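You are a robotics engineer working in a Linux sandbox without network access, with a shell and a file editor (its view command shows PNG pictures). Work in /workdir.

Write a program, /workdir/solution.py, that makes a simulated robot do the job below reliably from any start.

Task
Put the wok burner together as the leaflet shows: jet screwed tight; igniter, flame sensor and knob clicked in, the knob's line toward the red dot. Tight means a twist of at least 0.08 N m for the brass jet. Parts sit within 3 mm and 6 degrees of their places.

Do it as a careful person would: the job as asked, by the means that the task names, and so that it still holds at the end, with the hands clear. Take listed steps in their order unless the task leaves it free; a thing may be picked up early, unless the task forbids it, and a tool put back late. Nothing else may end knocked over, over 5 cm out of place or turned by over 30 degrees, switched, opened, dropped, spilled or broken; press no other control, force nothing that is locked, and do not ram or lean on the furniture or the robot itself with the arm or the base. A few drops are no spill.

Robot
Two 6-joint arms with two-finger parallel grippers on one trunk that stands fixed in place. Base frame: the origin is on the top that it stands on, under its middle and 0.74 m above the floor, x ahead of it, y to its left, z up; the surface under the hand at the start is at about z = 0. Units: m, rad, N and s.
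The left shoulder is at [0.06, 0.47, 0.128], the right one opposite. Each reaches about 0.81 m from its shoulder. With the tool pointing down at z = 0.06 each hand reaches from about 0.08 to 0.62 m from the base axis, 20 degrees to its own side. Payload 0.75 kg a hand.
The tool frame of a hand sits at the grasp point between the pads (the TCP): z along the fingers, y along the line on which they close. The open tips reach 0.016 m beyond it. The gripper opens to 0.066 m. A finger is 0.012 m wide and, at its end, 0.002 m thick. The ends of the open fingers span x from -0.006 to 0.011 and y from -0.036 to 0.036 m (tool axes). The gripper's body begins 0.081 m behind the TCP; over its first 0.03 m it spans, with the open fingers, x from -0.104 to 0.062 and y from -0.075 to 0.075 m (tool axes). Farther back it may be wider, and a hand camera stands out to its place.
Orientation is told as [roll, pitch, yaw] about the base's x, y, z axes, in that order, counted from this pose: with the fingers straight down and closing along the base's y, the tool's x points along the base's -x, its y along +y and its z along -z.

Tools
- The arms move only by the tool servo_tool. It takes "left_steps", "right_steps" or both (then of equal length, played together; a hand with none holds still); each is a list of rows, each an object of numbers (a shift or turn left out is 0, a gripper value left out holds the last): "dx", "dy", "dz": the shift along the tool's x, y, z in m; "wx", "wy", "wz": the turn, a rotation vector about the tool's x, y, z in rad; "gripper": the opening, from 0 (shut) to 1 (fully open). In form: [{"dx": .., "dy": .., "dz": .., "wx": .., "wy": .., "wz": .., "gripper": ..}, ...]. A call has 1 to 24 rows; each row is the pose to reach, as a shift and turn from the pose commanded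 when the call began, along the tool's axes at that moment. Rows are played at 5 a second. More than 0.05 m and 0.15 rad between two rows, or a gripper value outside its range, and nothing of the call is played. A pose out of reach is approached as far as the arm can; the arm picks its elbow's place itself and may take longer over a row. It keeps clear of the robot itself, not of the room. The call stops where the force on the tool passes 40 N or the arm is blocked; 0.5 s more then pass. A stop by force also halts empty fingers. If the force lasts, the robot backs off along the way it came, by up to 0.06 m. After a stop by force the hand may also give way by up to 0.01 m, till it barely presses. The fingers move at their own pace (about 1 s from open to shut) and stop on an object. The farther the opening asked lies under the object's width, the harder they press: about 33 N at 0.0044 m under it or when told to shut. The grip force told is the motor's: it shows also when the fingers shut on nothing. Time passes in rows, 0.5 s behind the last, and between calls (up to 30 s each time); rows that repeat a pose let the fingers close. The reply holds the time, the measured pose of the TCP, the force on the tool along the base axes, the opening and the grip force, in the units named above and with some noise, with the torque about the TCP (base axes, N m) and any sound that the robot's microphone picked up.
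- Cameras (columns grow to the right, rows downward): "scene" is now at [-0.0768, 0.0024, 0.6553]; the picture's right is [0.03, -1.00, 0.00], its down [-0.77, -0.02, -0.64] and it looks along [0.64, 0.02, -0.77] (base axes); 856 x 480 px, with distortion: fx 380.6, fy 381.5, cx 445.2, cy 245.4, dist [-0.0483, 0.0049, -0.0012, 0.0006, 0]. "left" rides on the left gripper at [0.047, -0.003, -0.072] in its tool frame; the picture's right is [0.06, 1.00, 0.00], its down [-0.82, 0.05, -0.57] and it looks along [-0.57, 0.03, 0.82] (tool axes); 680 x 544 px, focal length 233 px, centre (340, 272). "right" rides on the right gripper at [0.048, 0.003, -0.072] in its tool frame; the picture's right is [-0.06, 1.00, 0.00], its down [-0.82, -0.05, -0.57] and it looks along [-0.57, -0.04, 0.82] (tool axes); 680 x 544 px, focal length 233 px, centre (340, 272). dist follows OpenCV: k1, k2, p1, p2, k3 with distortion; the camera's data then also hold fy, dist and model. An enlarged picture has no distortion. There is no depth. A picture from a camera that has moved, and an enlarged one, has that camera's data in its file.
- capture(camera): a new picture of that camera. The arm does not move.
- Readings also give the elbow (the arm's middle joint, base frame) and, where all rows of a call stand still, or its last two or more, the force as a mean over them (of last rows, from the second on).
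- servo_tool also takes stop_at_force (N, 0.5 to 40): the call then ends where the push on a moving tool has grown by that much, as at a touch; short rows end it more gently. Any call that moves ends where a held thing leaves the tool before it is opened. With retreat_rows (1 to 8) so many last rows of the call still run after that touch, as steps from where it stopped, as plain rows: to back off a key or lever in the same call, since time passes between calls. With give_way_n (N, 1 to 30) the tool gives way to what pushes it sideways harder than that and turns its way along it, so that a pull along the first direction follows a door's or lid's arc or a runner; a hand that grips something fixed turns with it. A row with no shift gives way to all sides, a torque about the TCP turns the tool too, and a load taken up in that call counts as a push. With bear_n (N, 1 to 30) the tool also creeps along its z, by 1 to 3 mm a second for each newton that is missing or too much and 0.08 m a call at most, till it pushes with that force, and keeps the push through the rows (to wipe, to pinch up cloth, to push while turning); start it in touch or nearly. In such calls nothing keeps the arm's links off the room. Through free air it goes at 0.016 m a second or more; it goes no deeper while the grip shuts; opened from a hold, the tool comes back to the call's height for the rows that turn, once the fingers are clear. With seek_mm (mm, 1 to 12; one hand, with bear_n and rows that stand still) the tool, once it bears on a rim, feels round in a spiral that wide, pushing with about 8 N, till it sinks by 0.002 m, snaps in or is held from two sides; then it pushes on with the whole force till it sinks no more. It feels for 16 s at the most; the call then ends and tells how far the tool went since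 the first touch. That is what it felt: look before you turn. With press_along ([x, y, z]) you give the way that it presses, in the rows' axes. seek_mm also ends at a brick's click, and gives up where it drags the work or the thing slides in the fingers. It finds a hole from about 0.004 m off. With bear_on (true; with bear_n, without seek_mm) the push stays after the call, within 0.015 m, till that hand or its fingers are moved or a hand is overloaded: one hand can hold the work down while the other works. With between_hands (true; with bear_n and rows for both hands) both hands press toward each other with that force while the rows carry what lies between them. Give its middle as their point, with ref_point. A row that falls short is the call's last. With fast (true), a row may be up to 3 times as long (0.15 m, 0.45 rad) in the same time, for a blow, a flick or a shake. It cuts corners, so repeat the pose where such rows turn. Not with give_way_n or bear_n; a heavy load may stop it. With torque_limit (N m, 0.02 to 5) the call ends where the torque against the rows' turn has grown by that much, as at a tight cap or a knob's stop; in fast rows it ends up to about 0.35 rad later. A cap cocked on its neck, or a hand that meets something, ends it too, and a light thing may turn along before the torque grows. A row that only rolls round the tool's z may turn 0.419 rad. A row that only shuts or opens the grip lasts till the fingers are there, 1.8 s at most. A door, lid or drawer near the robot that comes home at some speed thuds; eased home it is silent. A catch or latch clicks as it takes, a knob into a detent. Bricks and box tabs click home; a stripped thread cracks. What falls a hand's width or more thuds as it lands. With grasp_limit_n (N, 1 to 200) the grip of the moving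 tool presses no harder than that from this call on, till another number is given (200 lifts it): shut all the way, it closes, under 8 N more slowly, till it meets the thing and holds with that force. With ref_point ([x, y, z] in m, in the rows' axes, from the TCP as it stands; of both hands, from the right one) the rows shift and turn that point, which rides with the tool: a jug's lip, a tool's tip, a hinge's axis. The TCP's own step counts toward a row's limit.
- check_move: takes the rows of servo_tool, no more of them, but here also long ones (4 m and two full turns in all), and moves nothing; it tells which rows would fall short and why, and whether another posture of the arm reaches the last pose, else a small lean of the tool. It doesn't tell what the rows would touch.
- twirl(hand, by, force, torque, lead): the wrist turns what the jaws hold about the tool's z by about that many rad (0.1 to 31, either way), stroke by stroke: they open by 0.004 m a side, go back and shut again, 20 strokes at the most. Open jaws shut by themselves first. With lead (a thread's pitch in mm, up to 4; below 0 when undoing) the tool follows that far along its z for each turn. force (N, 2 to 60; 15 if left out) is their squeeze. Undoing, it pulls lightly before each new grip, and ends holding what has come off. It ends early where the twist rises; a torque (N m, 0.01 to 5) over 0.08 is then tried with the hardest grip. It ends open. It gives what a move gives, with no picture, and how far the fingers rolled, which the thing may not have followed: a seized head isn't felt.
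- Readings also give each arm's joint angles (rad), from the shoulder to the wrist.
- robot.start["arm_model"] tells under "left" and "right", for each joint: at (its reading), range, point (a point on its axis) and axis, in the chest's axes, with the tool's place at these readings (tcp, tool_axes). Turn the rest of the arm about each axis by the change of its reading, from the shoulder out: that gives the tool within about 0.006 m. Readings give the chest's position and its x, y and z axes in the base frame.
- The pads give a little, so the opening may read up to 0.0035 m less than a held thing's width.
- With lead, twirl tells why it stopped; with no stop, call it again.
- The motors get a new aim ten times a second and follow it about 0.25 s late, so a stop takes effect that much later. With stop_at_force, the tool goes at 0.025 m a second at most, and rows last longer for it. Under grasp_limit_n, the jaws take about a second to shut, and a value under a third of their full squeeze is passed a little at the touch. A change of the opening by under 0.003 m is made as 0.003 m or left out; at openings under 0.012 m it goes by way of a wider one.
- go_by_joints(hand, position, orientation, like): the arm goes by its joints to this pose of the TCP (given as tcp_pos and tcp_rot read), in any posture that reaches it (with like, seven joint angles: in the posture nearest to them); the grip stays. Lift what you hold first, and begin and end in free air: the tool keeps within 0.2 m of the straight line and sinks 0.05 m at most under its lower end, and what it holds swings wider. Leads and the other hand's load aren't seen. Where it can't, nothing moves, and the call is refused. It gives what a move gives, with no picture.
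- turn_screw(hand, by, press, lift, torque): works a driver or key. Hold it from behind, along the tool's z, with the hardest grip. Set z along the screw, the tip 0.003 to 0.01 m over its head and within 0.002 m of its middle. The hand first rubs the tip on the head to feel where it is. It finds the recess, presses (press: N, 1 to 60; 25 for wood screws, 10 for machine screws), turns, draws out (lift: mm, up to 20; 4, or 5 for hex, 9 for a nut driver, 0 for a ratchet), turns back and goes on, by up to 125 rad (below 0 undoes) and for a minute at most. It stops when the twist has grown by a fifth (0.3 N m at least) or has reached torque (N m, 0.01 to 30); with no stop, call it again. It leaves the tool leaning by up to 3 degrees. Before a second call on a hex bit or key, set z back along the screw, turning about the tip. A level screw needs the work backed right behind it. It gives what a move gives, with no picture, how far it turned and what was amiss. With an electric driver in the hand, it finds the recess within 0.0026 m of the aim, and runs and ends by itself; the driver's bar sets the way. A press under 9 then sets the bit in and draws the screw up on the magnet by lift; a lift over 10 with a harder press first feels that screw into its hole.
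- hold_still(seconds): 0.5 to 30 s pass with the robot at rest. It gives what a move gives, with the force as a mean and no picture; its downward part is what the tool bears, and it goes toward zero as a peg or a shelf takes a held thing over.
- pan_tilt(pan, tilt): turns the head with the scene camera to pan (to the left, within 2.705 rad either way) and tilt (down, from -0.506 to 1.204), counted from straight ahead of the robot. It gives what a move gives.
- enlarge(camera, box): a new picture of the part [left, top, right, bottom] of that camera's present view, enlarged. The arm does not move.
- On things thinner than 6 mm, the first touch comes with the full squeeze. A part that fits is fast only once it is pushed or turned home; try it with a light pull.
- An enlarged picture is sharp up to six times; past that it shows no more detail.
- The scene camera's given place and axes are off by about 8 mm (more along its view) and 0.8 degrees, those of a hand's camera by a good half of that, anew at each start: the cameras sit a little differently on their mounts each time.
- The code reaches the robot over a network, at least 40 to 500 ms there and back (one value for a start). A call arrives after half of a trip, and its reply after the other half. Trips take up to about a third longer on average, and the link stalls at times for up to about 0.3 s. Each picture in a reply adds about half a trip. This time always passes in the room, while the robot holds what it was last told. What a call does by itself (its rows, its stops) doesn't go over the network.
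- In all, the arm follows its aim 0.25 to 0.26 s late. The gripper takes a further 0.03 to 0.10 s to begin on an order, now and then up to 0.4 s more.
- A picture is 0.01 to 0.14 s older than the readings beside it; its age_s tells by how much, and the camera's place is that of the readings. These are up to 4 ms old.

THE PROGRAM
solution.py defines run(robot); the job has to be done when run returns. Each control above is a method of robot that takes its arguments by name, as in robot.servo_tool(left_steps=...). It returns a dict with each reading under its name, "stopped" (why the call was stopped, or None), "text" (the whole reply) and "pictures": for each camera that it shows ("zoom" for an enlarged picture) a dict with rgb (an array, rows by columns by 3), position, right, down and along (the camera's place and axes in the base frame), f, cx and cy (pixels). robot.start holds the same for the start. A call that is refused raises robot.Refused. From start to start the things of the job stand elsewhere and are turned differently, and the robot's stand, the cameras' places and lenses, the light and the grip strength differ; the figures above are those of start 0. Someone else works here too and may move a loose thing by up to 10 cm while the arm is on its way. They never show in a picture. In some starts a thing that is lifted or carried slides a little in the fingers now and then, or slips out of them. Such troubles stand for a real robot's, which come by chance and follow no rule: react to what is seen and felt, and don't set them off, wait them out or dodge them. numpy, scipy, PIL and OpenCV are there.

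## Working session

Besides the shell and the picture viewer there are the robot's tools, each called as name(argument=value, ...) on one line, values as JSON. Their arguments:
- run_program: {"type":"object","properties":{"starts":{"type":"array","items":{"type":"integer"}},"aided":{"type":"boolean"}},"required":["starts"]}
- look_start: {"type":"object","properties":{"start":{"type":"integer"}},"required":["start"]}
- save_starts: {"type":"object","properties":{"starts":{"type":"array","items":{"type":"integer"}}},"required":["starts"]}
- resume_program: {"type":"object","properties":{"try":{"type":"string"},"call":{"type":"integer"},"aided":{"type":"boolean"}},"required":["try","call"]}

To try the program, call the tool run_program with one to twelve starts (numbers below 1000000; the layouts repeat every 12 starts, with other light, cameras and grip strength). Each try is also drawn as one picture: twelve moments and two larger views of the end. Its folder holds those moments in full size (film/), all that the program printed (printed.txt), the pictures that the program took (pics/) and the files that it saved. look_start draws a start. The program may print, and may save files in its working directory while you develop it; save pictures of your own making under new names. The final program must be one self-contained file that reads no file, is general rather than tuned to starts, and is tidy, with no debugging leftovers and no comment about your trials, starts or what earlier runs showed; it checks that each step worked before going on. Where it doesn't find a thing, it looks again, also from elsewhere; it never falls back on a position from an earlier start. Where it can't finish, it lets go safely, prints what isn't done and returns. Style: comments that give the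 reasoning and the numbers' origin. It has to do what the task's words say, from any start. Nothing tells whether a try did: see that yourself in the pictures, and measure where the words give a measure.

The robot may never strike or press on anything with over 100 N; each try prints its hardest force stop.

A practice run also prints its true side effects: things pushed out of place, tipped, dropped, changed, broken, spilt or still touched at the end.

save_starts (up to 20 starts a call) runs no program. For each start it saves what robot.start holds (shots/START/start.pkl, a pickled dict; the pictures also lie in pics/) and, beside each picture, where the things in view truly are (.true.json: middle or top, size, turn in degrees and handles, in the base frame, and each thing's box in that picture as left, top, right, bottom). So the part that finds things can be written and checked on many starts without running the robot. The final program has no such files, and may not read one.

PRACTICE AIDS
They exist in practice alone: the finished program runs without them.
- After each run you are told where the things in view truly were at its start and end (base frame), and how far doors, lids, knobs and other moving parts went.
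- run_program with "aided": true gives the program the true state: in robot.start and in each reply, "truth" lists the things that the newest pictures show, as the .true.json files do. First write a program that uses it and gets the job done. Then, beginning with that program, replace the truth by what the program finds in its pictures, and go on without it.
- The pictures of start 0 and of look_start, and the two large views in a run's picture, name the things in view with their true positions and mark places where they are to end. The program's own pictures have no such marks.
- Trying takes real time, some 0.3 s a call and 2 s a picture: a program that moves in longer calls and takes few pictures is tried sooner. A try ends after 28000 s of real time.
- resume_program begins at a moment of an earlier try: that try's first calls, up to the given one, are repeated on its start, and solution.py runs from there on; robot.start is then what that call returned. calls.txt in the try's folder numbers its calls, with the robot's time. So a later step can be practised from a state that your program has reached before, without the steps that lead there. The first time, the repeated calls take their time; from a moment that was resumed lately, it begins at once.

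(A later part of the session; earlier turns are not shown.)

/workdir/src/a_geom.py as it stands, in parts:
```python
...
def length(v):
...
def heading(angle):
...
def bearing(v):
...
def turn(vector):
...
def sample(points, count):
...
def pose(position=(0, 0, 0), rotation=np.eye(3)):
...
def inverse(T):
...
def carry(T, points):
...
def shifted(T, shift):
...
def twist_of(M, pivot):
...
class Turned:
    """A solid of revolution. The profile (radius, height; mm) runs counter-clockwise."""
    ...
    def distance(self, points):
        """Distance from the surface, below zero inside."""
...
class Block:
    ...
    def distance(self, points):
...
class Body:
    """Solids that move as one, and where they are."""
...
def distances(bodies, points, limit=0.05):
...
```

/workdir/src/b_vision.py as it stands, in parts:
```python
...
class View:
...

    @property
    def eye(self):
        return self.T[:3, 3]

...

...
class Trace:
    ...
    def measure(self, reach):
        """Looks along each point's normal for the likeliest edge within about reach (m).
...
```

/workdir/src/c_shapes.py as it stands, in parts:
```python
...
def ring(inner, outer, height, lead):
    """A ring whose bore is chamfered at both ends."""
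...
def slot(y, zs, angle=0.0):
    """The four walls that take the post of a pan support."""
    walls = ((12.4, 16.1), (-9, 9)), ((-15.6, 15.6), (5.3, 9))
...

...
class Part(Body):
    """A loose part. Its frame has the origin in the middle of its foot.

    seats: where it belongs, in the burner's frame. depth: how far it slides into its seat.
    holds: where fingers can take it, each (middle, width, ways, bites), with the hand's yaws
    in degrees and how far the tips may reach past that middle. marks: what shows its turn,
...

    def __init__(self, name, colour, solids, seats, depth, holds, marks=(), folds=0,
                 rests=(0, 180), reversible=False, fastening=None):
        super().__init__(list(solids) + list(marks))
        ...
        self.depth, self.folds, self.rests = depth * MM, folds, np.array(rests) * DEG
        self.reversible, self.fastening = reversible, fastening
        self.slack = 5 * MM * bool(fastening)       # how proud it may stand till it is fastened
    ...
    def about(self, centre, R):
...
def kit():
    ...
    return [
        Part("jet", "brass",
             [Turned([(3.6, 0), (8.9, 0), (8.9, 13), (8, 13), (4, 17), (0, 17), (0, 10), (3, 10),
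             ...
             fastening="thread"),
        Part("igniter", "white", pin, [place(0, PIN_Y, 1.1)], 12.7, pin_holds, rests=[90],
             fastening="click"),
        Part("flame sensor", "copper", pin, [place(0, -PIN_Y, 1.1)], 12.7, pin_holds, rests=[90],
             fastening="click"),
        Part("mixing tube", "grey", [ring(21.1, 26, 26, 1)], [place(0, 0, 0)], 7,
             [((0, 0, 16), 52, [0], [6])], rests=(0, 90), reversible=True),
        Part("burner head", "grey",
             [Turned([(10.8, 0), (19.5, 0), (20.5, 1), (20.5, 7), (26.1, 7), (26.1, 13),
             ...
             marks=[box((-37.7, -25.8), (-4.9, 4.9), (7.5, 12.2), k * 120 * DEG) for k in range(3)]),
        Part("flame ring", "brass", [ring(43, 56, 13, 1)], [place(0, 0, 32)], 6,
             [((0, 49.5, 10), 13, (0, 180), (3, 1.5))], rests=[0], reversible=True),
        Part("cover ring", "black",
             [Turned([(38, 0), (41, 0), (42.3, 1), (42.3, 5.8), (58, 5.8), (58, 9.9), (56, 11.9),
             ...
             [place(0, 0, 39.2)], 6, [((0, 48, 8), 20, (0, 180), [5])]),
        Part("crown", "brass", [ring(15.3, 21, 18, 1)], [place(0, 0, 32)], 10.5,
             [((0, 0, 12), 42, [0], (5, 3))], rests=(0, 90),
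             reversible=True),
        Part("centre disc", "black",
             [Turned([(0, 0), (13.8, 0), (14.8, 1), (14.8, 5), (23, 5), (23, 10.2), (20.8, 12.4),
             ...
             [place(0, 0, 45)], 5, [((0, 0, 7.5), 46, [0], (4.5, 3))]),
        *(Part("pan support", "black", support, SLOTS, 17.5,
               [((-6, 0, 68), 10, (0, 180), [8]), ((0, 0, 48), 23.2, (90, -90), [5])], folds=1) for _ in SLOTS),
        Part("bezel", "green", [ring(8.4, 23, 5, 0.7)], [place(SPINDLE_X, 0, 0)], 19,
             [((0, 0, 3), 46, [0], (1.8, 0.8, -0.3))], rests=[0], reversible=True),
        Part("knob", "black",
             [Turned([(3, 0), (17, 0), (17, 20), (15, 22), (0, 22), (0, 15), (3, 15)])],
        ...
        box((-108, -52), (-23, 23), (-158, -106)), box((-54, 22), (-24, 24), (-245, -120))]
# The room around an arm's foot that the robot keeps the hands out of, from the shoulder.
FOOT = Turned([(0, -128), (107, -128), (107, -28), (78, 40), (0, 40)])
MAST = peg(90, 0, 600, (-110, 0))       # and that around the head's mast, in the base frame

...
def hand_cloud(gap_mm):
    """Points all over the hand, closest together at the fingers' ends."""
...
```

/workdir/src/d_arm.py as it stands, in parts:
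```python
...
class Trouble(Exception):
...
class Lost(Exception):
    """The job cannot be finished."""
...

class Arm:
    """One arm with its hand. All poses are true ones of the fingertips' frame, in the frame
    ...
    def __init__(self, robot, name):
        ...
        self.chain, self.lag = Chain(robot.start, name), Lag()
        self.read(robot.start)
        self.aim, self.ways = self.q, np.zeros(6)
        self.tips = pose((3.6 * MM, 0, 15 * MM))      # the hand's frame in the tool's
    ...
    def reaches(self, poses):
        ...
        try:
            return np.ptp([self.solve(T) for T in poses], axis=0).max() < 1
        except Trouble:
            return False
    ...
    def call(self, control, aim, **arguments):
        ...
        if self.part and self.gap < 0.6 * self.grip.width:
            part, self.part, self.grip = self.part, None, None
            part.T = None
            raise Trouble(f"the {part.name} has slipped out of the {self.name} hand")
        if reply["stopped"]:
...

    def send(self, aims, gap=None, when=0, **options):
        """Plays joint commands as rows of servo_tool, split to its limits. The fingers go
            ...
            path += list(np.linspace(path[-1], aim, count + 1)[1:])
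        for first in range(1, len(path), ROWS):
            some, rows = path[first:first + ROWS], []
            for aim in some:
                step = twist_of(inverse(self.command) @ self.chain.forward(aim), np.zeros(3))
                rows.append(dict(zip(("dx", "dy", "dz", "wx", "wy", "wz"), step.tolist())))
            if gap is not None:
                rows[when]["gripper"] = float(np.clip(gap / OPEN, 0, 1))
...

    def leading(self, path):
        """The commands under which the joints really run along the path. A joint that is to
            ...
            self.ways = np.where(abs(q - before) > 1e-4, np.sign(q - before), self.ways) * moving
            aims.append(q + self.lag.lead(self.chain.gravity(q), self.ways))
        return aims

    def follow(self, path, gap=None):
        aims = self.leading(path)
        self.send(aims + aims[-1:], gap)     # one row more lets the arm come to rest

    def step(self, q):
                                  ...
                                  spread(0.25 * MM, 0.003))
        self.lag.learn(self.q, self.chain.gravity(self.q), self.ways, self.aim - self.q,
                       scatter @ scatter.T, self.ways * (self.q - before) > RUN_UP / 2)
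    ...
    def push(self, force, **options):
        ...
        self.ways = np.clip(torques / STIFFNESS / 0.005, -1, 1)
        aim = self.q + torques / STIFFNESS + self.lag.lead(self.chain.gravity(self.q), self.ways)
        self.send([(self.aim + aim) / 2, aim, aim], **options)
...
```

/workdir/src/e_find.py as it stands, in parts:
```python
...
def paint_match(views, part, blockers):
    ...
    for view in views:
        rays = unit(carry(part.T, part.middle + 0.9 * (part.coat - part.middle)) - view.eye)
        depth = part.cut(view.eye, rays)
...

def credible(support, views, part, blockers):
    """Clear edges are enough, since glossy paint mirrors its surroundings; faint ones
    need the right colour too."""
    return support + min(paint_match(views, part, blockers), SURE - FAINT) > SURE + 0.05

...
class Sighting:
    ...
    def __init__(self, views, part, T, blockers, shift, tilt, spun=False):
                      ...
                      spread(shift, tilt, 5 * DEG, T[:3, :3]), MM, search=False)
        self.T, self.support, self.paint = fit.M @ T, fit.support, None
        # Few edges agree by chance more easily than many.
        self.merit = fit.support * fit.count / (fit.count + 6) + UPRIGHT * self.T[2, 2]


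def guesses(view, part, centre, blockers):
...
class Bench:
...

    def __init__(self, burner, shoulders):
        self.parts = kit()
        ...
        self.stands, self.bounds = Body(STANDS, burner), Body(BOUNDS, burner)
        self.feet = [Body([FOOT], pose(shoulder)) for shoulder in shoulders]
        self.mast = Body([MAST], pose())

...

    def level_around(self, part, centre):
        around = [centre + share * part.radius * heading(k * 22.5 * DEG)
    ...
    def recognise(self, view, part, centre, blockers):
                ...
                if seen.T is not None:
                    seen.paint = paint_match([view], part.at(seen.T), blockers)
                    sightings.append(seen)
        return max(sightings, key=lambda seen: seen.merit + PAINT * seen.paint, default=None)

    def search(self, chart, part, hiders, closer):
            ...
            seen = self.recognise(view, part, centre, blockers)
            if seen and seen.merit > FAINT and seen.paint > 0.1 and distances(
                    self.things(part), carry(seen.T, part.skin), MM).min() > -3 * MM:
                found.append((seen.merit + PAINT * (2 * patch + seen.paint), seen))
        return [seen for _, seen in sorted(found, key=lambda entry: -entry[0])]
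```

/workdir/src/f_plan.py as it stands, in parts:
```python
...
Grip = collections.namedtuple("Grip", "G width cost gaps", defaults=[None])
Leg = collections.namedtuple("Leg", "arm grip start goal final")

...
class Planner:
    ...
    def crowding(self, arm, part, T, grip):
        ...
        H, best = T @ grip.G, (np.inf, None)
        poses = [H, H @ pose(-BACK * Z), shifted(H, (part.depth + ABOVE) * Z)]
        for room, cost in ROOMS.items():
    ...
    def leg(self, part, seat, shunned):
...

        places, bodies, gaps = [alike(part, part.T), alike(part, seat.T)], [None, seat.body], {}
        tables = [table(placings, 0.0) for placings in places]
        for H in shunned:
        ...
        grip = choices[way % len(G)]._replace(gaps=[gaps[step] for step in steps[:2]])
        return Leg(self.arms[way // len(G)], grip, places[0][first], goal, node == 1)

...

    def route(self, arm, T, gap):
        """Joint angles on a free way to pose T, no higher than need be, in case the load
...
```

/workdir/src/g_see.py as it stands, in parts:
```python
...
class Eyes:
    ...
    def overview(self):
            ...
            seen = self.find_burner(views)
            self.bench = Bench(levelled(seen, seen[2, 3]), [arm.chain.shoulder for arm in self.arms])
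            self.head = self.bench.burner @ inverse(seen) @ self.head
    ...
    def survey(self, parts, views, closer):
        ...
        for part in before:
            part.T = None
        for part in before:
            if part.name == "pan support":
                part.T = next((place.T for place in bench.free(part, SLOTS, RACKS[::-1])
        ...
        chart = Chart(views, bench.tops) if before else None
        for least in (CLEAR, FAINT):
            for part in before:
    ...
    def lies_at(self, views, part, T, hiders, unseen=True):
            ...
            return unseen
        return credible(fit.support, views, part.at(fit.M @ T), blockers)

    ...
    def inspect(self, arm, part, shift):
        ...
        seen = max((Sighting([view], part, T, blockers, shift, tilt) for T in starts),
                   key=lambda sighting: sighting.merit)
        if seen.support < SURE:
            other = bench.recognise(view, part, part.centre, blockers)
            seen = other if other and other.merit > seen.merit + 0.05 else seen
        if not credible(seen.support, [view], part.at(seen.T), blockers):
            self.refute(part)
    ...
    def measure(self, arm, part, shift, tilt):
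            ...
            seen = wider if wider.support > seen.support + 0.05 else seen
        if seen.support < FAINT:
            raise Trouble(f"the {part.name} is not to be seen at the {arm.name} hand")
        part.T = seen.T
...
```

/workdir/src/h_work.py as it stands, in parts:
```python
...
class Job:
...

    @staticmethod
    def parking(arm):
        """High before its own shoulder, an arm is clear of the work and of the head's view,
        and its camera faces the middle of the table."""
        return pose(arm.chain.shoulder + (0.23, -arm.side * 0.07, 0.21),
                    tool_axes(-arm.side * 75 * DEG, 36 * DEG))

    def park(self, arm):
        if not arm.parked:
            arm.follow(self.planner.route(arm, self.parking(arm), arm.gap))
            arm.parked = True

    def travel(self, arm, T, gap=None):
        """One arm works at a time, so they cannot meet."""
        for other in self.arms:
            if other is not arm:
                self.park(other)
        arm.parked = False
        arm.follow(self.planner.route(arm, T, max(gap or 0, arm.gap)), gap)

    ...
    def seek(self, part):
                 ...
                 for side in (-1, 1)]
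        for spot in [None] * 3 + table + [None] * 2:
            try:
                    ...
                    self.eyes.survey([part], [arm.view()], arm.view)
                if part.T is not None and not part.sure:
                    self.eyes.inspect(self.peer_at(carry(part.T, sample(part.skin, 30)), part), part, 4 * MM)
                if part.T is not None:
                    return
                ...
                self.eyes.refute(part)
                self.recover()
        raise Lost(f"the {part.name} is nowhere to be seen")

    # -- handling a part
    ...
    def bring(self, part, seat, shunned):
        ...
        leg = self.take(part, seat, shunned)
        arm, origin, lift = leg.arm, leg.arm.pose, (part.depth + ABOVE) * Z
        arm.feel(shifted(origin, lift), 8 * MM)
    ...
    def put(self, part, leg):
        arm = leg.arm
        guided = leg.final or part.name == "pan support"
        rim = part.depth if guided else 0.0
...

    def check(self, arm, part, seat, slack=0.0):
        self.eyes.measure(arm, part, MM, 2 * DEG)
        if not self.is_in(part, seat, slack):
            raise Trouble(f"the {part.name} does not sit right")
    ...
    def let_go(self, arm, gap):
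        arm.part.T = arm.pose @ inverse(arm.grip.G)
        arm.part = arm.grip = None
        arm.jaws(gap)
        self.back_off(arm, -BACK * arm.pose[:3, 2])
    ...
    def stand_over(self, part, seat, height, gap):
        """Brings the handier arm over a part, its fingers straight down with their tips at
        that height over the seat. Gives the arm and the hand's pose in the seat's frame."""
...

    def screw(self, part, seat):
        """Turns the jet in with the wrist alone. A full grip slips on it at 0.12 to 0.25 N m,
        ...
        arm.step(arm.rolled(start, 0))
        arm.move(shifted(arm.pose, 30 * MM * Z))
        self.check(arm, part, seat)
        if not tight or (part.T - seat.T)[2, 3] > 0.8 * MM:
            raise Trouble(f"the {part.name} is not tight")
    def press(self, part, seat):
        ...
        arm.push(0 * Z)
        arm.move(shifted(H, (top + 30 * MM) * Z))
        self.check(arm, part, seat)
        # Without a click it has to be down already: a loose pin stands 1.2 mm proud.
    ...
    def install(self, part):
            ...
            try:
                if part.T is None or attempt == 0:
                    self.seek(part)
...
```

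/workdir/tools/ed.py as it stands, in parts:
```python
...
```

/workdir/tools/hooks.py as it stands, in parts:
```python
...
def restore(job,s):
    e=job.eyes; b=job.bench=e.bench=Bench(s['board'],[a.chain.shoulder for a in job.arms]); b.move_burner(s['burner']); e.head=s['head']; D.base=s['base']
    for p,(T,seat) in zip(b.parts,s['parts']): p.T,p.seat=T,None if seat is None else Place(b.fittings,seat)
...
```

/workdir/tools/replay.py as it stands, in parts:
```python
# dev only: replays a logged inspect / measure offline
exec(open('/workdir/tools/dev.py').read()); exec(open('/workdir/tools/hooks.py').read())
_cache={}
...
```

View /tmp/c.png

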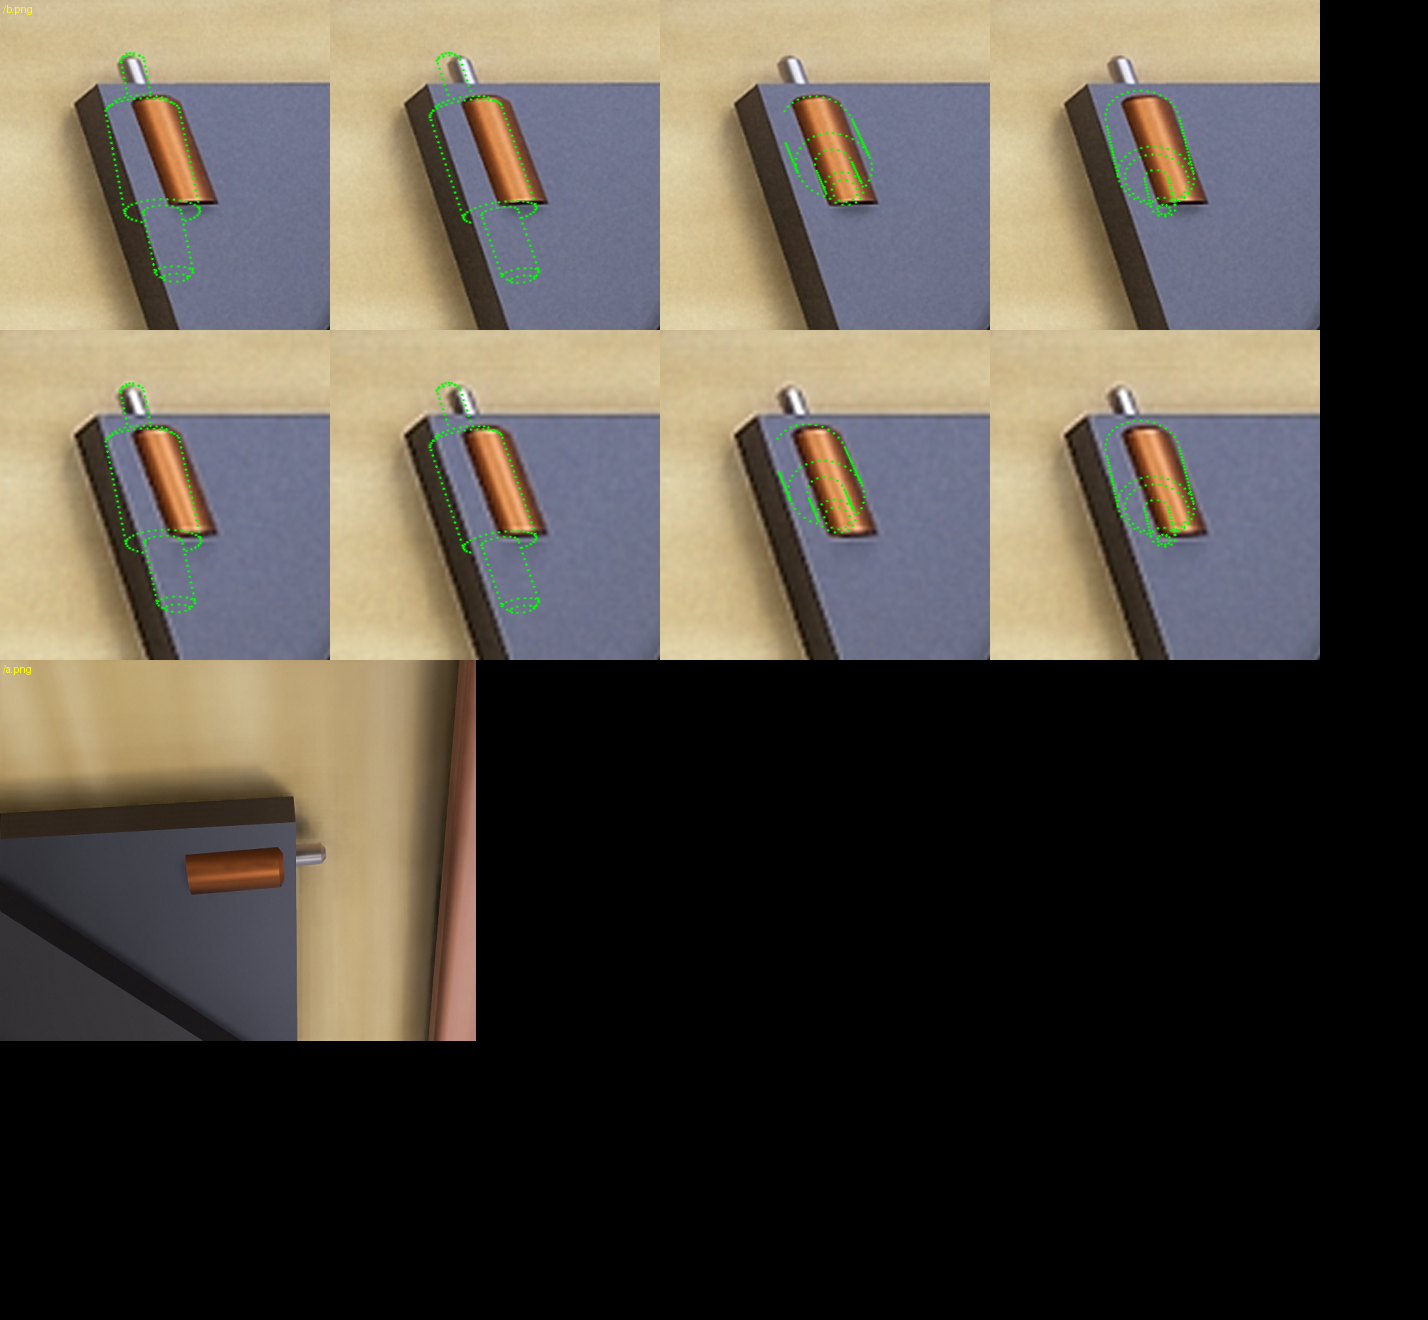

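```bash
cd /workdir && cat > /tmp/e2.py <<'E'
import sys; sys.path.insert(0,'/workdir/tools')
from ed import *
# --- kit
sub('c','''    seats: where it belongs, in the burner's frame. depth: how far it slides into its seat.
''','''    mass: in kg, from its size and metal. seats: where it belongs, in the burner's frame.
    depth: how far it is led into its seat; fall: how far it then slides on by itself.
''')
sub('c','''def __init__(self, name, colour, solids, seats, depth, holds, marks=(), folds=0,
                 rests=(0, 180), reversible=False, fastening=None):''','''def __init__(self, name, colour, mass, solids, seats, depth, holds, marks=(), folds=0,
                 rests=(0, 180), reversible=False, fastening=None, fall=0):''')
sub('c','''self.reversible, self.fastening = reversible, fastening''','''self.reversible, self.fastening, self.mass, self.fall = reversible, fastening, mass, fall * MM''')
for a,m in (('"jet", "brass"',.03),('"igniter", "white"',.01),('"flame sensor", "copper"',.02),('"mixing tube", "grey"',.1),('"burner head", "grey"',.25),('"flame ring", "brass"',.45),('"cover ring", "black"',.3),('"crown", "brass"',.1),('"centre disc", "black"',.1),('"pan support", "black"',.17),('"bezel", "green"',.01),('"knob", "black"',.02)):
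    sub('c',a+',',a+', %g,'%m)
sub('c','''        Part("flame ring", "brass", 0.45, [ring(43, 56, 13, 1)], [place(0, 0, 32)], 6,
             [((0, 49.5, 10), 13, (0, 180), (3, 1.5))], rests=[0], reversible=True),''','''        # Its weight levers this ring out of a shallow grip, and in a deep one the inner
        # finger meets the head's collar before the ring is down.
        Part("flame ring", "brass", 0.45, [ring(43, 56, 13, 1)], [place(0, 0, 32)], 0.5,
             [((0, 49.5, 10), 13, (0, 180), [6.5])], rests=[0], reversible=True, fall=5.5),''')
sub('c','''# The room around an arm's foot that the robot keeps the hands out of, from the shoulder.
FOOT = Turned([(0, -128), (107, -128), (107, -28), (78, 40), (0, 40)])
MAST = peg(90, 0, 600, (-110, 0))       # and that around the head's mast, in the base frame''','''# The least room that the robot keeps around an arm's foot, from the shoulder.
FOOT = Turned([(0, -128), (97, -128), (97, -28), (70, 40), (0, 40)])
MAST = peg(90, 0, 600, (-110, 0))       # and that around the head's mast, in the base frame''')
# --- arm
between('d','''    @staticmethod
    def terms(torques, ways):''','''class Arm:''','''    @staticmethod
    def terms(own, load, ways):
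        """own and load are the torques of the arm's weight and of what acts on the hand."""
        return block_diag(*np.c_[np.ones(6), own, ways, ways * abs(own + load)])

    def lead(self, own, load, ways):
        return self.terms(own, load, ways) @ self.weights.mean - load / STIFFNESS

    def learn(self, q, own, load, ways, leads, noise, slid):
        """Only joints that slid tell their lead. What the model misses changes with the posture."""
        drift, self.posture = 0.0003 + 0.003 * min(length(q - self.posture), 0.5), q
        self.weights.cover[::2, ::2] += drift ** 2 * np.eye(12)
        self.weights.learn(self.terms(own, load, ways)[slid], (leads + load / STIFFNESS)[slid],
                           noise[slid][:, slid])


''')
sub('d','''    def leading(self, path):''','''    def torques(self, q):
        """Those of the arm's own weight, and of the part in the hand."""
        load = np.zeros(6)
        if self.part:
            centre = carry(self.chain.forward(q) @ self.tips @ inverse(self.grip.G), self.part.middle)
            load = -9.8 * self.part.mass * self.chain.jacobian(q, centre)[2]
        return self.chain.gravity(q), load

    def leading(self, path):''')
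sub('d','aims.append(q + self.lag.lead(self.chain.gravity(q), self.ways))','aims.append(q + self.lag.lead(*self.torques(q), self.ways))')
sub('d','self.lag.learn(self.q, self.chain.gravity(self.q), self.ways','self.lag.learn(self.q, *self.torques(self.q), self.ways')
sub('d','self.lag.lead(self.chain.gravity(self.q), self.ways)','self.lag.lead(*self.torques(self.q), self.ways)')
sub('d','''            some, rows = path[first:first + ROWS], []
            for aim in some:
                step = twist_of(inverse(self.command) @ self.chain.forward(aim), np.zeros(3))
                rows.append(dict(zip(("dx", "dy", "dz", "wx", "wy", "wz"), step.tolist())))
''','''            some = path[first:first + ROWS]
            rows = [self.row(aim) for aim in some]
''')
sub('d','''    def send(self, aims,''','''    def row(self, aim):
        step = twist_of(inverse(self.command) @ self.chain.forward(aim), np.zeros(3))
        return dict(zip(("dx", "dy", "dz", "wx", "wy", "wz"), step.tolist()))

    def may_go(self, T):
        """Near the arm's foot only the robot can tell whether it lets the hand go to a pose.
        It is asked for one 3 mm nearer and lower, which leaves room for corrections."""
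        if self.foot.distance(carry(T, hand_cloud(round(OPEN / MM))), 50 * MM).min() > 40 * MM:
            return True
        aim = self.solve(shifted(T, 3 * MM * (heading(bearing(self.chain.shoulder - T[:3, 3])) - Z)))
        reply = self.robot.check_move(**{self.name + "_steps": [self.row(aim)]})
        return "no clear posture" not in reply["text"]

    def send(self, aims,''')
sub('d','''        self.read(robot.start)
''','''        self.foot = Body([FOOT], pose(self.chain.shoulder))
        self.read(robot.start)
''')
sub('d','''            return np.ptp([self.solve(T) for T in poses], axis=0).max() < 1
''','''            return np.ptp([self.solve(T) for T in poses], axis=0).max() < 1 and all(
                self.may_go(T) for T in poses)
''')
sub('e','def __init__(self, burner, shoulders):','def __init__(self, burner, feet):')
sub('e','''        self.feet = [Body([FOOT], pose(shoulder)) for shoulder in shoulders]
        self.mast = Body([MAST], pose())''','''        self.feet, self.mast = feet, Body([MAST], pose())''')
sub('g','[arm.chain.shoulder for arm in self.arms]','[arm.foot for arm in self.arms]')
sub('tools/hooks.py','[a.chain.shoulder for a in job.arms]','[a.foot for a in job.arms]')
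sub('e','''    def level_around(''','''    def drop(self, part, T):
        """How far a part in that pose can sink before it lies on something."""
        skin = carry(T, part.skin)
        return float(np.clip((skin[:, 2] - self.heights(skin, part)).min(), 0, 0.2))

    def rim(self, part, T):
        """How far a part in that pose has to rise to be out of a seat or rack."""
        return part.depth * any(length((place.T - T)[:2, 3]) < 12 * MM
                                for place in self.free(part, part.seats, RACKS))

    def level_around(''')
sub('e','''            if seen and seen.merit > FAINT and seen.paint > 0.1 and distances(
''','''            if seen and seen.merit + PAINT * patch > FAINT and seen.paint > 0.1 and distances(
''')
sub('g','for least in (CLEAR, FAINT):','for least in (CLEAR, 0):')
sub('e','''        self.T, self.support, self.paint = fit.M @ T, fit.support, None
''','''        self.T, self.support = fit.M @ T, fit.support
        self.paint = paint_match(views, part.at(self.T), blockers)
''')
sub('e','''                    seen.paint = paint_match([view], part.at(seen.T), blockers)
''','')
sub('e','0.9 * (part.coat - part.middle)','0.9 * (sample(part.coat, 300) - part.middle)')
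sub('e','''def credible(support, views, part, blockers):''','''def credible(support, paint):''')
sub('e','min(paint_match(views, part, blockers), SURE - FAINT)','min(paint, SURE - FAINT)')
sub('g','credible(fit.support, views, part.at(fit.M @ T), blockers)','credible(fit.support, paint_match(views, part.at(fit.M @ T), blockers))')
sub('g','credible(seen.support, [view], part.at(seen.T), blockers)','credible(seen.support, seen.paint)')
sub('e','''+ UPRIGHT * self.T[2, 2]
''','''+ UPRIGHT * self.T[2, 2]
        self.rank = self.merit + PAINT * self.paint
''')
sub('e','key=lambda seen: seen.merit + PAINT * seen.paint,','key=lambda seen: seen.rank,')
sub('e','seen.merit + PAINT * (2 * patch + seen.paint)','seen.rank + 2 * PAINT * patch')
sub('g','key=lambda sighting: sighting.merit)','key=lambda sighting: sighting.rank)')
sub('g','other.merit > seen.merit + 0.05','other.rank > seen.rank + 0.03')
# --- planner
sub('f','shifted(H, (part.depth + ABOVE) * Z)]','shifted(H, (self.bench.rim(part, T) + ABOVE) * Z)]')
sub('f','''        places, bodies, gaps = [alike(part, part.T), alike(part, seat.T)], [None, seat.body], {}
''','''        places = [alike(part, T) for T in (part.T, shifted(seat.T, part.fall * Z))]
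        bodies, gaps = [None, seat.body], {}
''')
between('f','''    def route(''',None,'''    def route(self, arm, T, gap, least=-0.5):
        """Joint angles on a free way to pose T, no higher than need be, in case the load
        should slip out. least: the share of the wished room that may be lacking, below zero."""
        cloud = hand_cloud(round(gap / MM))[::2]
        if arm.part:
            cloud = np.vstack([cloud, carry(inverse(arm.grip.G), sample(arm.part.skin, 150))])
        bodies = [self.bench.tops, *self.bench.obstacles(arm.part)]
        berth = ABOVE if arm.part else 2 * ABOVE

        def ease(corners, arriving=True):
            path = [corners[0], *arm.swing(corners, 0.4)]
            points = np.vstack([carry(arm.pose_at(q), cloud) for q in path])
            room = distances(bodies, points, berth).reshape(len(path), -1).min(1)
            way = 0.05 * np.cumsum([0] + [length(b - a) for a, b in zip(path, path[1:])])
            # Near its ends the way can have no more room than they have.
            wish = np.minimum(room[0] + way, room[-1] + way[-1] - way if arriving else berth)
            wish = wish.clip(None, berth)
            return min(((room - wish + 2 * MM) / wish.clip(4 * MM)).min(), 0)

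        def way_up(H, aside, height):
            rises = 0, max(height - H[2, 3], 0)
            return [arm.solve(shifted(H, aside + rise * Z), 0.7) for rise in rises]

        def best(options, merit):
            """The first option that lacks nothing, or else the one that lacks least."""
            found = -np.inf, options[0]
            for option in options:
                with contextlib.suppress(Trouble):
                    found = max(found, (merit(option), option), key=lambda entry: entry[0])
                if found[0] == 0:
                    break
            return found

        def corners(rise, pull):
            out, back = (way_up(H, aside, low + rise) for (H, _), aside in zip(ends, asides))
            middle = arm.pose_at((out[1] + back[1]) / 2)
            inward = heading(bearing(arm.chain.shoulder - middle[:3, 3]))
            return [ends[0][1], *out, way_up(middle, pull * inward, low + rise)[1], *back[::-1],
                    ends[1][1]]

        ends = [(arm.pose, arm.q), (T, arm.solve(T))]
        low = min(arm.pose[2, 3], T[2, 3])
        # From under something that overhangs, the hand first moves aside.
        steps = [0 * Z] + [r * MM * heading(k * 45 * DEG) for r in (20, 40, 65) for k in range(8)]
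        asides = [best(steps, lambda aside: ease([q, *way_up(H, aside, H[2, 3] + 0.08)], False))[1]
                  for H, q in ends]
        shapes = sorted(itertools.product(np.arange(0, 0.2, 0.02), (0, 0.05, 0.1, 0.17)), key=sum)
        lack, shape = best(shapes, lambda shape: ease(corners(*shape)))
        if lack < least:
            raise Trouble(f"the {arm.name} hand has no free way to {T[:3, 3].round(3)}")
        return arm.swing(corners(*shape))
''')
sub('f','''            inward = heading(bearing(arm.chain.shoulder - middle[:3, 3]))
            return [ends[0][1], *out, way_up(middle, pull * inward, low + rise)[1], *back[::-1],
                    ends[1][1]]''','''            inward = heading(bearing(arm.chain.shoulder - middle[:3, 3]))
            return [arm.q, *out, raised(middle, pull * inward, low + rise), *back[::-1], ends[1][1]]''')
sub('f','''        def way_up(H, aside, height):
            rises = 0, max(height - H[2, 3], 0)
            return [arm.solve(shifted(H, aside + rise * Z), 0.7) for rise in rises]
''','''        def raised(H, aside, height):
            return arm.solve(shifted(H, aside + max(height - H[2, 3], 0) * Z), 0.7)

        def way_up(H, aside, height):
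            return [raised(H, aside, H[2, 3]), raised(H, aside, height)]
''')
# --- job
sub('d','''            part, self.part, self.grip = self.part, None, None
            part.T = None
            raise Trouble(f"the {part.name} has slipped out of the {self.name} hand")''','''            raise Trouble(f"the {self.part_with().name} has slipped out of the {self.name} hand")''')
sub('d','''    @property
    def command(self):''','''    def part_with(self):
        """Notes that the hand no longer holds its part; where that ends has yet to be seen."""
        part = self.part
        part.T, part.sure = self.pose @ inverse(self.grip.G), False
        self.part = self.grip = None
        return part

    @property
    def command(self):''')
sub('h','''        arm.part.T = arm.pose @ inverse(arm.grip.G)
        arm.part = arm.grip = None
''','''        arm.part_with()
''')
sub('h','''            arm.follow(self.planner.route(arm, self.parking(arm), arm.gap))
''','''            # It has to get away, however tight the way. Open fingers free the camera's view.
            arm.follow(self.planner.route(arm, self.parking(arm), arm.gap, -99), OPEN, -3)
''')
sub('d','''    def follow(self, path, gap=None):''','''    def follow(self, path, gap=None, when=0):''')
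sub('d','self.send(aims + aims[-1:], gap) ','self.send(aims + aims[-1:], gap, when) ')
sub('d','''        for first in range(1, len(path), ROWS):
            some = path[first:first + ROWS]
            rows = [self.row(aim) for aim in some]
            if gap is not None:
                rows[when]["gripper"] = float(np.clip(gap / OPEN, 0, 1))
''','''        when = when % (len(path) - 1) + 1
        for first in range(1, len(path), ROWS):
            some = path[first:first + ROWS]
            rows = [self.row(aim) for aim in some]
            if gap is not None and 0 <= when - first < ROWS:
                rows[when - first]["gripper"] = float(np.clip(gap / OPEN, 0, 1))
''')
sub('h','''        arm.follow(self.planner.route(arm, T, max(gap or 0, arm.gap)), gap)''','''        arm.follow(self.planner.route(arm, T, gap or arm.gap), gap)''')
sub('h','''        for spot in [None] * 3 + table + [None] * 2:''','''        if part.T is not None and not part.sure:
            part.T = shifted(part.T, -self.bench.drop(part, part.T) * Z)
        for spot in [None] * 4 + table + [None] * 2:''')
sub('h','''                    self.eyes.inspect(self.peer_at(carry(part.T, sample(part.skin, 30)), part), part, 4 * MM)
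''','''                    arm = self.peer_at(carry(part.T, sample(part.skin, 30)), part)
                    self.eyes.inspect(arm, part, 4 * MM)
                    if self.bench.on_burner(part.centre):
                        self.eyes.measure(arm, part, MM, 2 * DEG)
''')
between('h','''        arm, origin, lift = leg.arm''','''    @staticmethod
    def hand_over''','''        arm, origin, lift = leg.arm, leg.arm.pose, (self.bench.rim(part, part.T) + ABOVE) * Z
        arm.feel(shifted(origin, lift), 8 * MM)
        for _ in range(3):
            try:
                self.put(part, leg)
                shunned.pop()
                return
            except Trouble as trouble:
                if arm.part is None:
                    raise
                print(f"{trouble}; trying again")
        self.travel(arm, shifted(origin, lift))
        arm.approach(shifted(origin, lift - 12 * MM * Z), 5 * MM * Z, (MM, MM, 2 * MM))
        arm.feel(origin)
        self.let_go(arm, leg.grip.gaps[0])

''')
between('h','''        guided = leg.final or''','''    @staticmethod
    def is_in''','''        rim = self.bench.rim(part, leg.goal.T)
        self.travel(arm, self.hand_over(leg, rim + ABOVE))
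        self.eyes.measure(arm, part, 1.5 * MM, 3 * DEG)
        arm.clicked = False
        if rim:
            self.insert(part, leg)
        else:
            arm.move(self.hand_over(leg, 4 * MM))
            arm.feel(self.hand_over(leg, -0.5 * MM))
        self.let_go(arm, leg.grip.gaps[1])
        part.fast = arm.clicked and part.fastening == "click"
        self.eyes.measure(arm, part, MM, 2 * DEG)

''')
sub('f','"arm grip start goal final"','"arm grip start goal"')
sub('f','goal, node == 1)','goal)')
sub('h','''    def check(self, arm, part, seat, slack=0.0):
        self.eyes.measure(arm, part, MM, 2 * DEG)
        if not self.is_in(part, seat, slack):''','''    def check(self, arm, part, seat):
        self.eyes.measure(arm, part, MM, 2 * DEG)
        if not self.is_in(part, seat, 0):''')
sub('g','''        if seen.support < FAINT:
            raise Trouble(f"the {part.name} is not to be seen at''','''        part.sure = seen.support > FAINT
        if not part.sure:
            raise Trouble(f"the {part.name} is not to be seen at''')
between('h','''        """Brings the handier arm''','''    def screw(''','''        """Brings the nearer arm over a part, the fingertips at that height over the seat and
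        the fingers as nearly straight down as its reach allows. Gives the arm, and the pose
        with the tips at the seat."""
        def hand(lean):
            return pose(seat.T[:3, 3], tool_axes(bearing(seat.T[:3, 3] - arm.chain.shoulder), lean))

        arm = min(self.arms, key=lambda arm: length(seat.T[:3, 3] - arm.chain.shoulder))
        lean = next((lean for lean in np.arange(30) * DEG
                     if arm.reaches([shifted(hand(lean), (height + 8 * MM) * Z)])), 0)
        self.travel(arm, shifted(hand(lean), height * Z), gap)
        self.eyes.measure(arm, part, MM, 2 * DEG)
        return arm, hand(lean)

''')
sub('h','''        arm.move(shifted(arm.pose, 30 * MM * Z))
        self.check(arm, part, seat)
        if not tight''','''        self.back_off(arm, 30 * MM * Z)
        self.check(arm, part, seat)
        if not tight''')
sub('h','''        arm.move(shifted(H, (top + 30 * MM) * Z))
''','''        self.back_off(arm, 30 * MM * Z)
''')
sub('h','''                if part.T is None or attempt == 0:''','''                if attempt == 0 or not part.sure:''')
sub('h','''                self.recover()
        raise Lost(f"the {part.name} could not''','''                self.recover()
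                part.sure = part.sure and self.is_in(part, seat, part.slack)
        raise Lost(f"the {part.name} could not''')
sub('g','''        part.T = None

    def is_refuted''','''        part.T, part.sure = None, False

    def is_refuted''')
E
python3 /tmp/e2.py && cat > tools/plans.py <<'E'
# dev: plans for all layouts from logged overviews
__name__='x'; exec(open('/workdir/tools/replay.py').read())
Arm.may_go=lambda s,T:s.foot.distance(carry(T,hand_cloud(24)),.05).min()>8*MM
def layout(k):
    run='024_start%d'%(132+k); rec=records('/workdir/runs/'+run)[0]
    job,_,_=setup(run,rec[1],(rec[2],)); p=job.bench.parts[2]
    if k in(2,9,11):
        t=[t for t in D.robot.start['truth'] if 'sensor' in t['name']][0]
        p.T=p.about(np.array(t['centre'])-D.base+job.bench.stands.T[:3,3],turn(t['yaw']*DEG*Z)@turn(-np.pi/2*Y))
    return job
if len(sys.argv)>1:
  for k in map(int,sys.argv[1].split(',')):
    job=layout(k); print('LAYOUT',k); D.out=open('/dev/null','w'); P=job.planner
    for p in job.bench.parts:
        seat=job.bench.free(p,p.seats)[0]
        if len(sys.argv)<3 or any(w in p.name for w in sys.argv[2:]):
            t=time.time(); txt=p.name
            try:
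                leg=P.leg(p,seat,[]); txt=legtext(P,leg,p)+' %.1fs'%(time.time()-t); t=time.time(); a=leg.arm; G=leg.grip.G
                a.q=a.solve(job.parking(a)); n=[len(P.route(a,leg.start@G@pose(-BACK*Z),leg.grip.gaps[0]))]
                a.q=a.solve(shifted(leg.start@G,(job.bench.rim(p,p.T)+ABOVE)*Z)); a.part,a.grip=p,leg.grip
                n+=[len(P.route(a,job.hand_over(leg,job.bench.rim(p,leg.goal.T)+ABOVE),leg.grip.width))]
                print('  ',txt,n,'%.1fs'%(time.time()-t))
            except Trouble as e: print('  ',txt,'!!',e)
            for a in job.arms: a.part=a.grip=None; a.q=a.solve(job.parking(a))
        p.T=seat.T; p.seat=seat
E
(python3 tools/plans.py 0,1,2,3,4,5 > /tmp/o1 & python3 tools/plans.py 6,7,8,9,10,11 > /tmp/o2; wait); cat /tmp/o1 /tmp/o2 | sed 's/pan support/PS/; s/  */ /g; s/lean//g; s/room \[[^]]*\]//' | grep "LAYOUT\|!!\|PS\|flame\|crown\|disc" | cut -c1-190
```

```text
LAYOUT 0
 flame sensor n541 tot 10.6  | R th-112 [28 c0.6] [-101. -98. 6.][-23 c0.8] | L th52 [-38 c1.9] [52 c1.3] 10.6s [9, 14] 0.3s
 flame ring n70 tot 3.4  | L th-0 [0 c0.0] [0 c0.4] 1.1s [12, 13] 0.8s
 crown n150 tot 4.8  | R th23 [23 c0.2] [23 c1.5] 2.3s [11, 9] 0.6s
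 centre disc n107 tot 4.3  | R th30 [30 c0.8] [30 c0.5] 1.4s [10, 10] 0.4s
 PS n22 tot 6.3  | R th-0 [0 c0.0] [-76. -76. 0.][0 c0.1] | L th-7 [-8 c0.1] [-8 c0.0] 0.3s [13, 32] 0.6s
 PS n8 tot 6.3  | R th-38 [-38 c0.7] [-38 c2.6] 0.1s [18, 12] 0.4s
 PS n2 tot 6.2  | R th-38 [-38 c0.9] [-38 c2.3] 0.0s [24, 45] 1.6s
 PS n2 tot 3.2  | R th7 [8 c0.2] [8 c0.0] 0.1s [16, 20] 0.4s
LAYOUT 1
 flame sensor n73 tot 7.4  | R th-52 [38 c3.1] [-52 c1.3] 4.2s [10, 31] 0.7s
 flame ring n55 tot 3.5  | L th-0 [-0 c0.0] [0 c0.5] 0.9s [11, 24] 0.7s
 crown n43 tot 3.4  | R th-7 [-8 c0.1] [-8 c0.4] 0.7s [13, 29] 1.1s
 centre disc n11 tot 3.2  | R th-7 [-8 c0.0] [-8 c0.1] 0.2s [13, 29] 0.8s
 PS n2 tot 4.8  | R th30 [30 c0.3] [30 c1.5] 0.0s [12, 22] 0.6s
 PS n2 tot 4.6  | R th38 [38 c0.9] [38 c0.7] 0.0s [13, 12] 0.4s
 PS n2 tot 4.3  | R th-7 [-8 c0.2] [-8 c1.2] 0.0s [17, 9] 0.3s
 PS n2 tot 3.1  | R th-0 [0 c0.1] [0 c0.0] 0.0s [16, 20] 0.3s
LAYOUT 2
 flame sensor n296 tot 9.6  | R th-98 [-8 c0.8] [-120. -182. -39.][-8 c0.4] | R th52 [-38 c1.2] [52 c1.3] 6.9s [10, 12] 0.2s
 flame ring n66 tot 3.4  | L th-0 [-0 c0.0] [0 c0.4] 0.9s [13, 14] 1.5s
 crown n196 tot 5.7  | R th30 [30 c0.7] [30 c2.1] 2.8s [11, 9] 0.6s
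 centre disc n92 tot 5.1  | R th30 [30 c0.8] [30 c1.3] 1.1s [10, 10] 0.5s
 PS n18 tot 6.6  | R th7 [8 c0.2] [-76. -76. 0.][8 c0.1] | L th-15 [-15 c0.2] [-15 c0.1] 0.2s [16, 21] 0.6s
 PS n12 tot 6.4  | R th7 [8 c0.2] [-76. -76. 0.][8 c0.1] | L th-0 [0 c0.1] [0 c0.1] 0.2s [16, 21] 0.6s
 PS n2 tot 7.2  | R th-45 [-45 c1.0] [-45 c3.1] 0.1s [24, 47] 1.5s
 PS n8 tot 6.5  | R th15 [15 c0.1] [ 108. -310. -45.][15 c0.1] | R th7 [8 c0.2] [8 c0.1] 0.2s [14, 4] 0.2s
LAYOUT 3
 flame sensor n98 tot 8.3  | R th-60 [30 c3.1] [-60 c2.2] 4.6s [15, 17] 0.5s
 flame ring n59 tot 3.5  | L th-0 [0 c0.0] [0 c0.5] 1.0s [10, 12] 0.7s
 crown n39 tot 3.2  | R th-0 [0 c0.1] [0 c0.1] 0.5s [10, 17] 1.2s
 centre disc n6 tot 3.1  | R th7 [7 c0.0] [8 c0.0] 0.1s [11, 11] 0.4s
 PS n2 tot 4.7  | R th30 [30 c0.4] [30 c1.3] 0.1s [11, 23] 0.9s
 PS n2 tot 4.2  | R th30 [30 c0.3] [30 c0.9] 0.1s [12, 13] 0.4s
 PS n8 tot 3.3  | R th15 [15 c0.1] [15 c0.2] 0.1s [12, 9] 0.4s
 PS n2 tot 3.1  | R th-0 [0 c0.1] [0 c0.0] 0.1s [17, 20] 0.4s
LAYOUT 4
 flame sensor n18 tot 5.0  | R th45 [-43 c1.0] [45 c1.1] 0.3s [18, 18] 0.7s
 flame ring n78 tot 3.5  | L th-0 [-10 c0.1] [0 c0.4] 1.3s [18, 14] 1.1s
 crown n25 tot 3.6  | R th15 [-6 c0.1] [15 c0.5] 0.5s [25, 20] 0.9s
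 centre disc n10 tot 3.4  | R th15 [15 c0.2] [15 c0.2] 0.2s [15, 10] 0.5s
 PS n36 tot 8.5  | R th-0 [0 c0.1] [-76. -76. 0.][0 c0.0] | R th-38 [-38 c0.8] [-38 c1.5] 0.5s [15, 21] 0.6s
 PS n2 tot 5.0  | R th45 [45 c1.3] [45 c0.8] 0.1s [18, 12] 0.5s
 PS n18 tot 5.4  | R th-38 [-38 c0.9] [-38 c1.5] 0.2s [25, 45] 1.7s
 PS n2 tot 3.1  | R th-0 [0 c0.1] [0 c0.0] 0.1s [15, 20] 0.4s
LAYOUT 5
 flame sensor n528 tot 12.5  | R th-105 [-15 c3.4] [ -89. -200. -39.][-15 c0.7] | R th45 [-45 c1.4] [45 c1.1] 10.4s [16, 8] 0.3s
 flame ring n64 tot 3.4  | L th-0 [-0 c0.0] [0 c0.4] 1.0s [13, 14] 0.7s
 crown n119 tot 4.7  | R th23 [23 c0.3] [23 c1.4] 1.9s [10, 12] 0.7s
 centre disc n111 tot 4.7  | R th23 [22 c0.4] [23 c1.2] 1.4s [16, 13] 0.5s
 PS n23 tot 8.8  | R th-0 [0 c0.4] [-76. -76. 0.][0 c0.0] | R th-38 [-38 c0.8] [-38 c1.5] 0.3s [15, 21] 0.5s
 PS n4 tot 7.0  | R th-45 [-45 c1.1] [-45 c2.8] 0.1s [19, 12] 0.4s
 PS n6 tot 8.2  | R th-0 [0 c0.1] [-76. -76. 0.][0 c0.0] | L th38 [38 c1.6] [38 c0.4] 0.1s [15, 21] 0.5s
 PS n2 tot 3.2  | R th-0 [0 c0.1] [0 c0.0] 0.1s [15, 20] 0.4s
LAYOUT 6
 flame sensor n462 tot 10.3  | R th-105 [-14 c1.1] [ -89. -200. -39.][-15 c0.7] | R th45 [-45 c1.4] [45 c1.1] 8.8s [12, 19] 0.3s
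 flame ring n69 tot 3.4  | L th-0 [-0 c0.0] [0 c0.4] 1.0s [13, 14] 1.5s
 crown n145 tot 5.0  | L th23 [22 c1.1] [23 c0.8] 2.2s [16, 10] 0.6s
 centre disc n95 tot 5.8  | R th30 [30 c1.3] [30 c1.5] 1.1s [16, 13] 0.7s
 PS n16 tot 6.3  | R th7 [8 c0.2] [-76. -76. 0.][8 c0.1] | L th-0 [0 c0.1] [0 c0.0] 0.2s [16, 21] 0.5s
 PS n10 tot 6.4  | R th7 [8 c0.2] [-76. -76. 0.][8 c0.1] | L th-0 [0 c0.1] [0 c0.1] 0.2s [16, 21] 0.6s
 PS n4 tot 5.9  | R th-45 [-45 c1.0] [-45 c1.8] 0.1s [24, 45] 1.6s
 PS n12 tot 6.5  | R th15 [15 c0.1] [ 108. -370. -45.][15 c0.1] | R th7 [8 c0.2] [8 c0.1] 0.2s [14, 7] 0.2s
LAYOUT 7
 flame sensor n81 tot 5.8  | R th45 [-45 c1.7] [45 c1.1] 1.0s [17, 18] 0.7s
 flame ring n67 tot 3.4  | L th-0 [-0 c0.0] [0 c0.4] 1.0s [12, 14] 1.1s
 crown n168 tot 5.0  | R th23 [23 c0.3] [23 c1.7] 2.4s [8, 15] 0.7s
 centre disc n88 tot 4.2  | R th-30 [-30 c0.6] [-30 c0.6] 1.1s [23, 9] 0.4s
 PS n22 tot 6.5  | R th-0 [0 c0.0] [-76. -76. 0.][0 c0.1] | L th-15 [-15 c0.3] [-15 c0.1] 0.2s [13, 32] 0.6s
 PS n12 tot 6.7  | R th-0 [0 c0.0] [-76. -76. 0.][0 c0.1] | L th-15 [-15 c0.3] [-15 c0.2] 0.2s [13, 35] 1.4s
 PS n2 tot 6.0  | R th-38 [-38 c0.9] [-38 c2.2] 0.1s [24, 45] 1.6s
 PS n4 tot 3.2  | R th7 [8 c0.1] [8 c0.0] 0.1s [16, 20] 0.5s
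LAYOUT 8
 flame sensor n54 tot 5.6  | R th-52 [38 c1.3] [-52 c1.3] 0.7s [11, 27] 0.4s
 flame ring n88 tot 3.5  | L th-0 [-11 c0.1] [0 c0.4] 1.3s [12, 16] 2.0s
 crown n198 tot 5.6  | R th30 [30 c0.6] [30 c2.0] 2.7s [11, 9] 0.6s
 centre disc n58 tot 4.0  | R th-30 [-8 c0.1] [-30 c0.9] 0.8s [10, 28] 1.8s
 PS n20 tot 7.9  | R th-15 [-15 c0.1] [-76. -76. 0.][-15 c0.9] | L th-23 [-23 c0.8] [-23 c0.2] 0.2s [14, 36] 1.7s
 PS n10 tot 7.2  | R th7 [8 c0.2] [-76. -76. 0.][8 c0.0] | L th23 [23 c0.4] [23 c0.6] 0.2s [16, 21] 0.6s
 PS n6 tot 7.0  | R th7 [8 c0.2] [-76. -76. 0.][8 c0.0] | L th30 [30 c0.4] [30 c0.4] 0.1s [16, 21] 0.6s
 PS n2 tot 3.6  | R th-0 [0 c0.1] [0 c0.5] 0.0s [16, 20] 0.3s
LAYOUT 9
 flame sensor n10 tot 5.1  | R th52 [-38 c0.8] [52 c1.3] 0.2s [13, 20] 0.5s
 flame ring n159 tot 4.5  | L th-7 [-10 c0.1] [-8 c1.4] 2.8s [10, 15] 1.0s
 crown n173 tot 4.9  | R th23 [11 c1.1] [23 c0.8] 2.6s [12, 19] 2.6s
 centre disc n67 tot 3.7  | R th-7 [-8 c0.3] [-8 c0.3] 0.9s [14, 32] 1.6s
 PS n6 tot 6.6  | R th30 [30 c0.3] [30 c3.2] 0.1s [12, 23] 0.9s
 PS n2 tot 5.5  | R th38 [38 c1.0] [38 c1.5] 0.1s [13, 12] 0.4s
 PS n2 tot 5.1  | R th-38 [-38 c0.8] [-38 c1.2] 0.1s [23, 11] 0.5s
 PS n2 tot 3.1  | R th-0 [0 c0.1] [0 c0.0] 0.1s [16, 20] 0.4s
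LAYOUT 10
 flame sensor n572 tot 10.9  | R th-112 [-23 c0.8] [-104. -55. 6.][-23 c1.5] | L th45 [-45 c1.4] [45 c1.1] 10.2s [19, 14] 0.5s
 flame ring n65 tot 3.4  | L th-0 [0 c0.0] [0 c0.4] 1.0s [13, 13] 1.1s
 crown n149 tot 5.2  | L th23 [22 c1.3] [23 c0.9] 2.4s [17, 11] 0.8s
 centre disc n100 tot 5.5  | R th30 [30 c1.3] [30 c1.3] 1.2s [22, 18] 1.0s
 PS n16 tot 6.3  | R th7 [8 c0.2] [-76. -76. 0.][8 c0.0] | L th-0 [0 c0.1] [0 c0.0] 0.2s [15, 21] 0.6s
 PS n12 tot 6.5  | R th7 [8 c0.2] [-76. -76. 0.][8 c0.0] | L th-7 [-8 c0.1] [-8 c0.2] 0.2s [16, 21] 0.6s
 PS n4 tot 5.8  | R th-38 [-38 c0.9] [-38 c1.9] 0.1s [24, 45] 1.7s
 PS n6 tot 5.0  | R th-0 [0 c1.2] [0 c0.8] 0.1s [15, 20] 0.4s
LAYOUT 11
 flame sensor n43 tot 5.5  | R th52 [-38 c1.2] [52 c1.3] 0.6s [16, 22] 0.4s
 flame ring n74 tot 3.8  | L th-0 [-0 c0.0] [0 c0.8] 1.3s [11, 12] 0.9s
 crown n14 tot 3.1  | R th-0 [-0 c0.0] [0 c0.1] 0.2s [12, 20] 0.9s
 centre disc n5 tot 3.1  | R th7 [-5 c0.0] [8 c0.0] 0.1s [13, 18] 2.5s
 PS n2 tot 3.4  | R th15 [15 c0.1] [15 c0.3] 0.1s [12, 22] 0.7s
 PS n2 tot 4.0  | R th30 [30 c0.6] [30 c0.4] 0.1s [12, 13] 0.4s
 PS n2 tot 3.3  | R th-7 [-8 c0.2] [-8 c0.1] 0.1s [17, 9] 0.4s
 PS n2 tot 3.2  | R th-0 [0 c0.1] [0 c0.0] 0.1s [16, 20] 0.4s
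```

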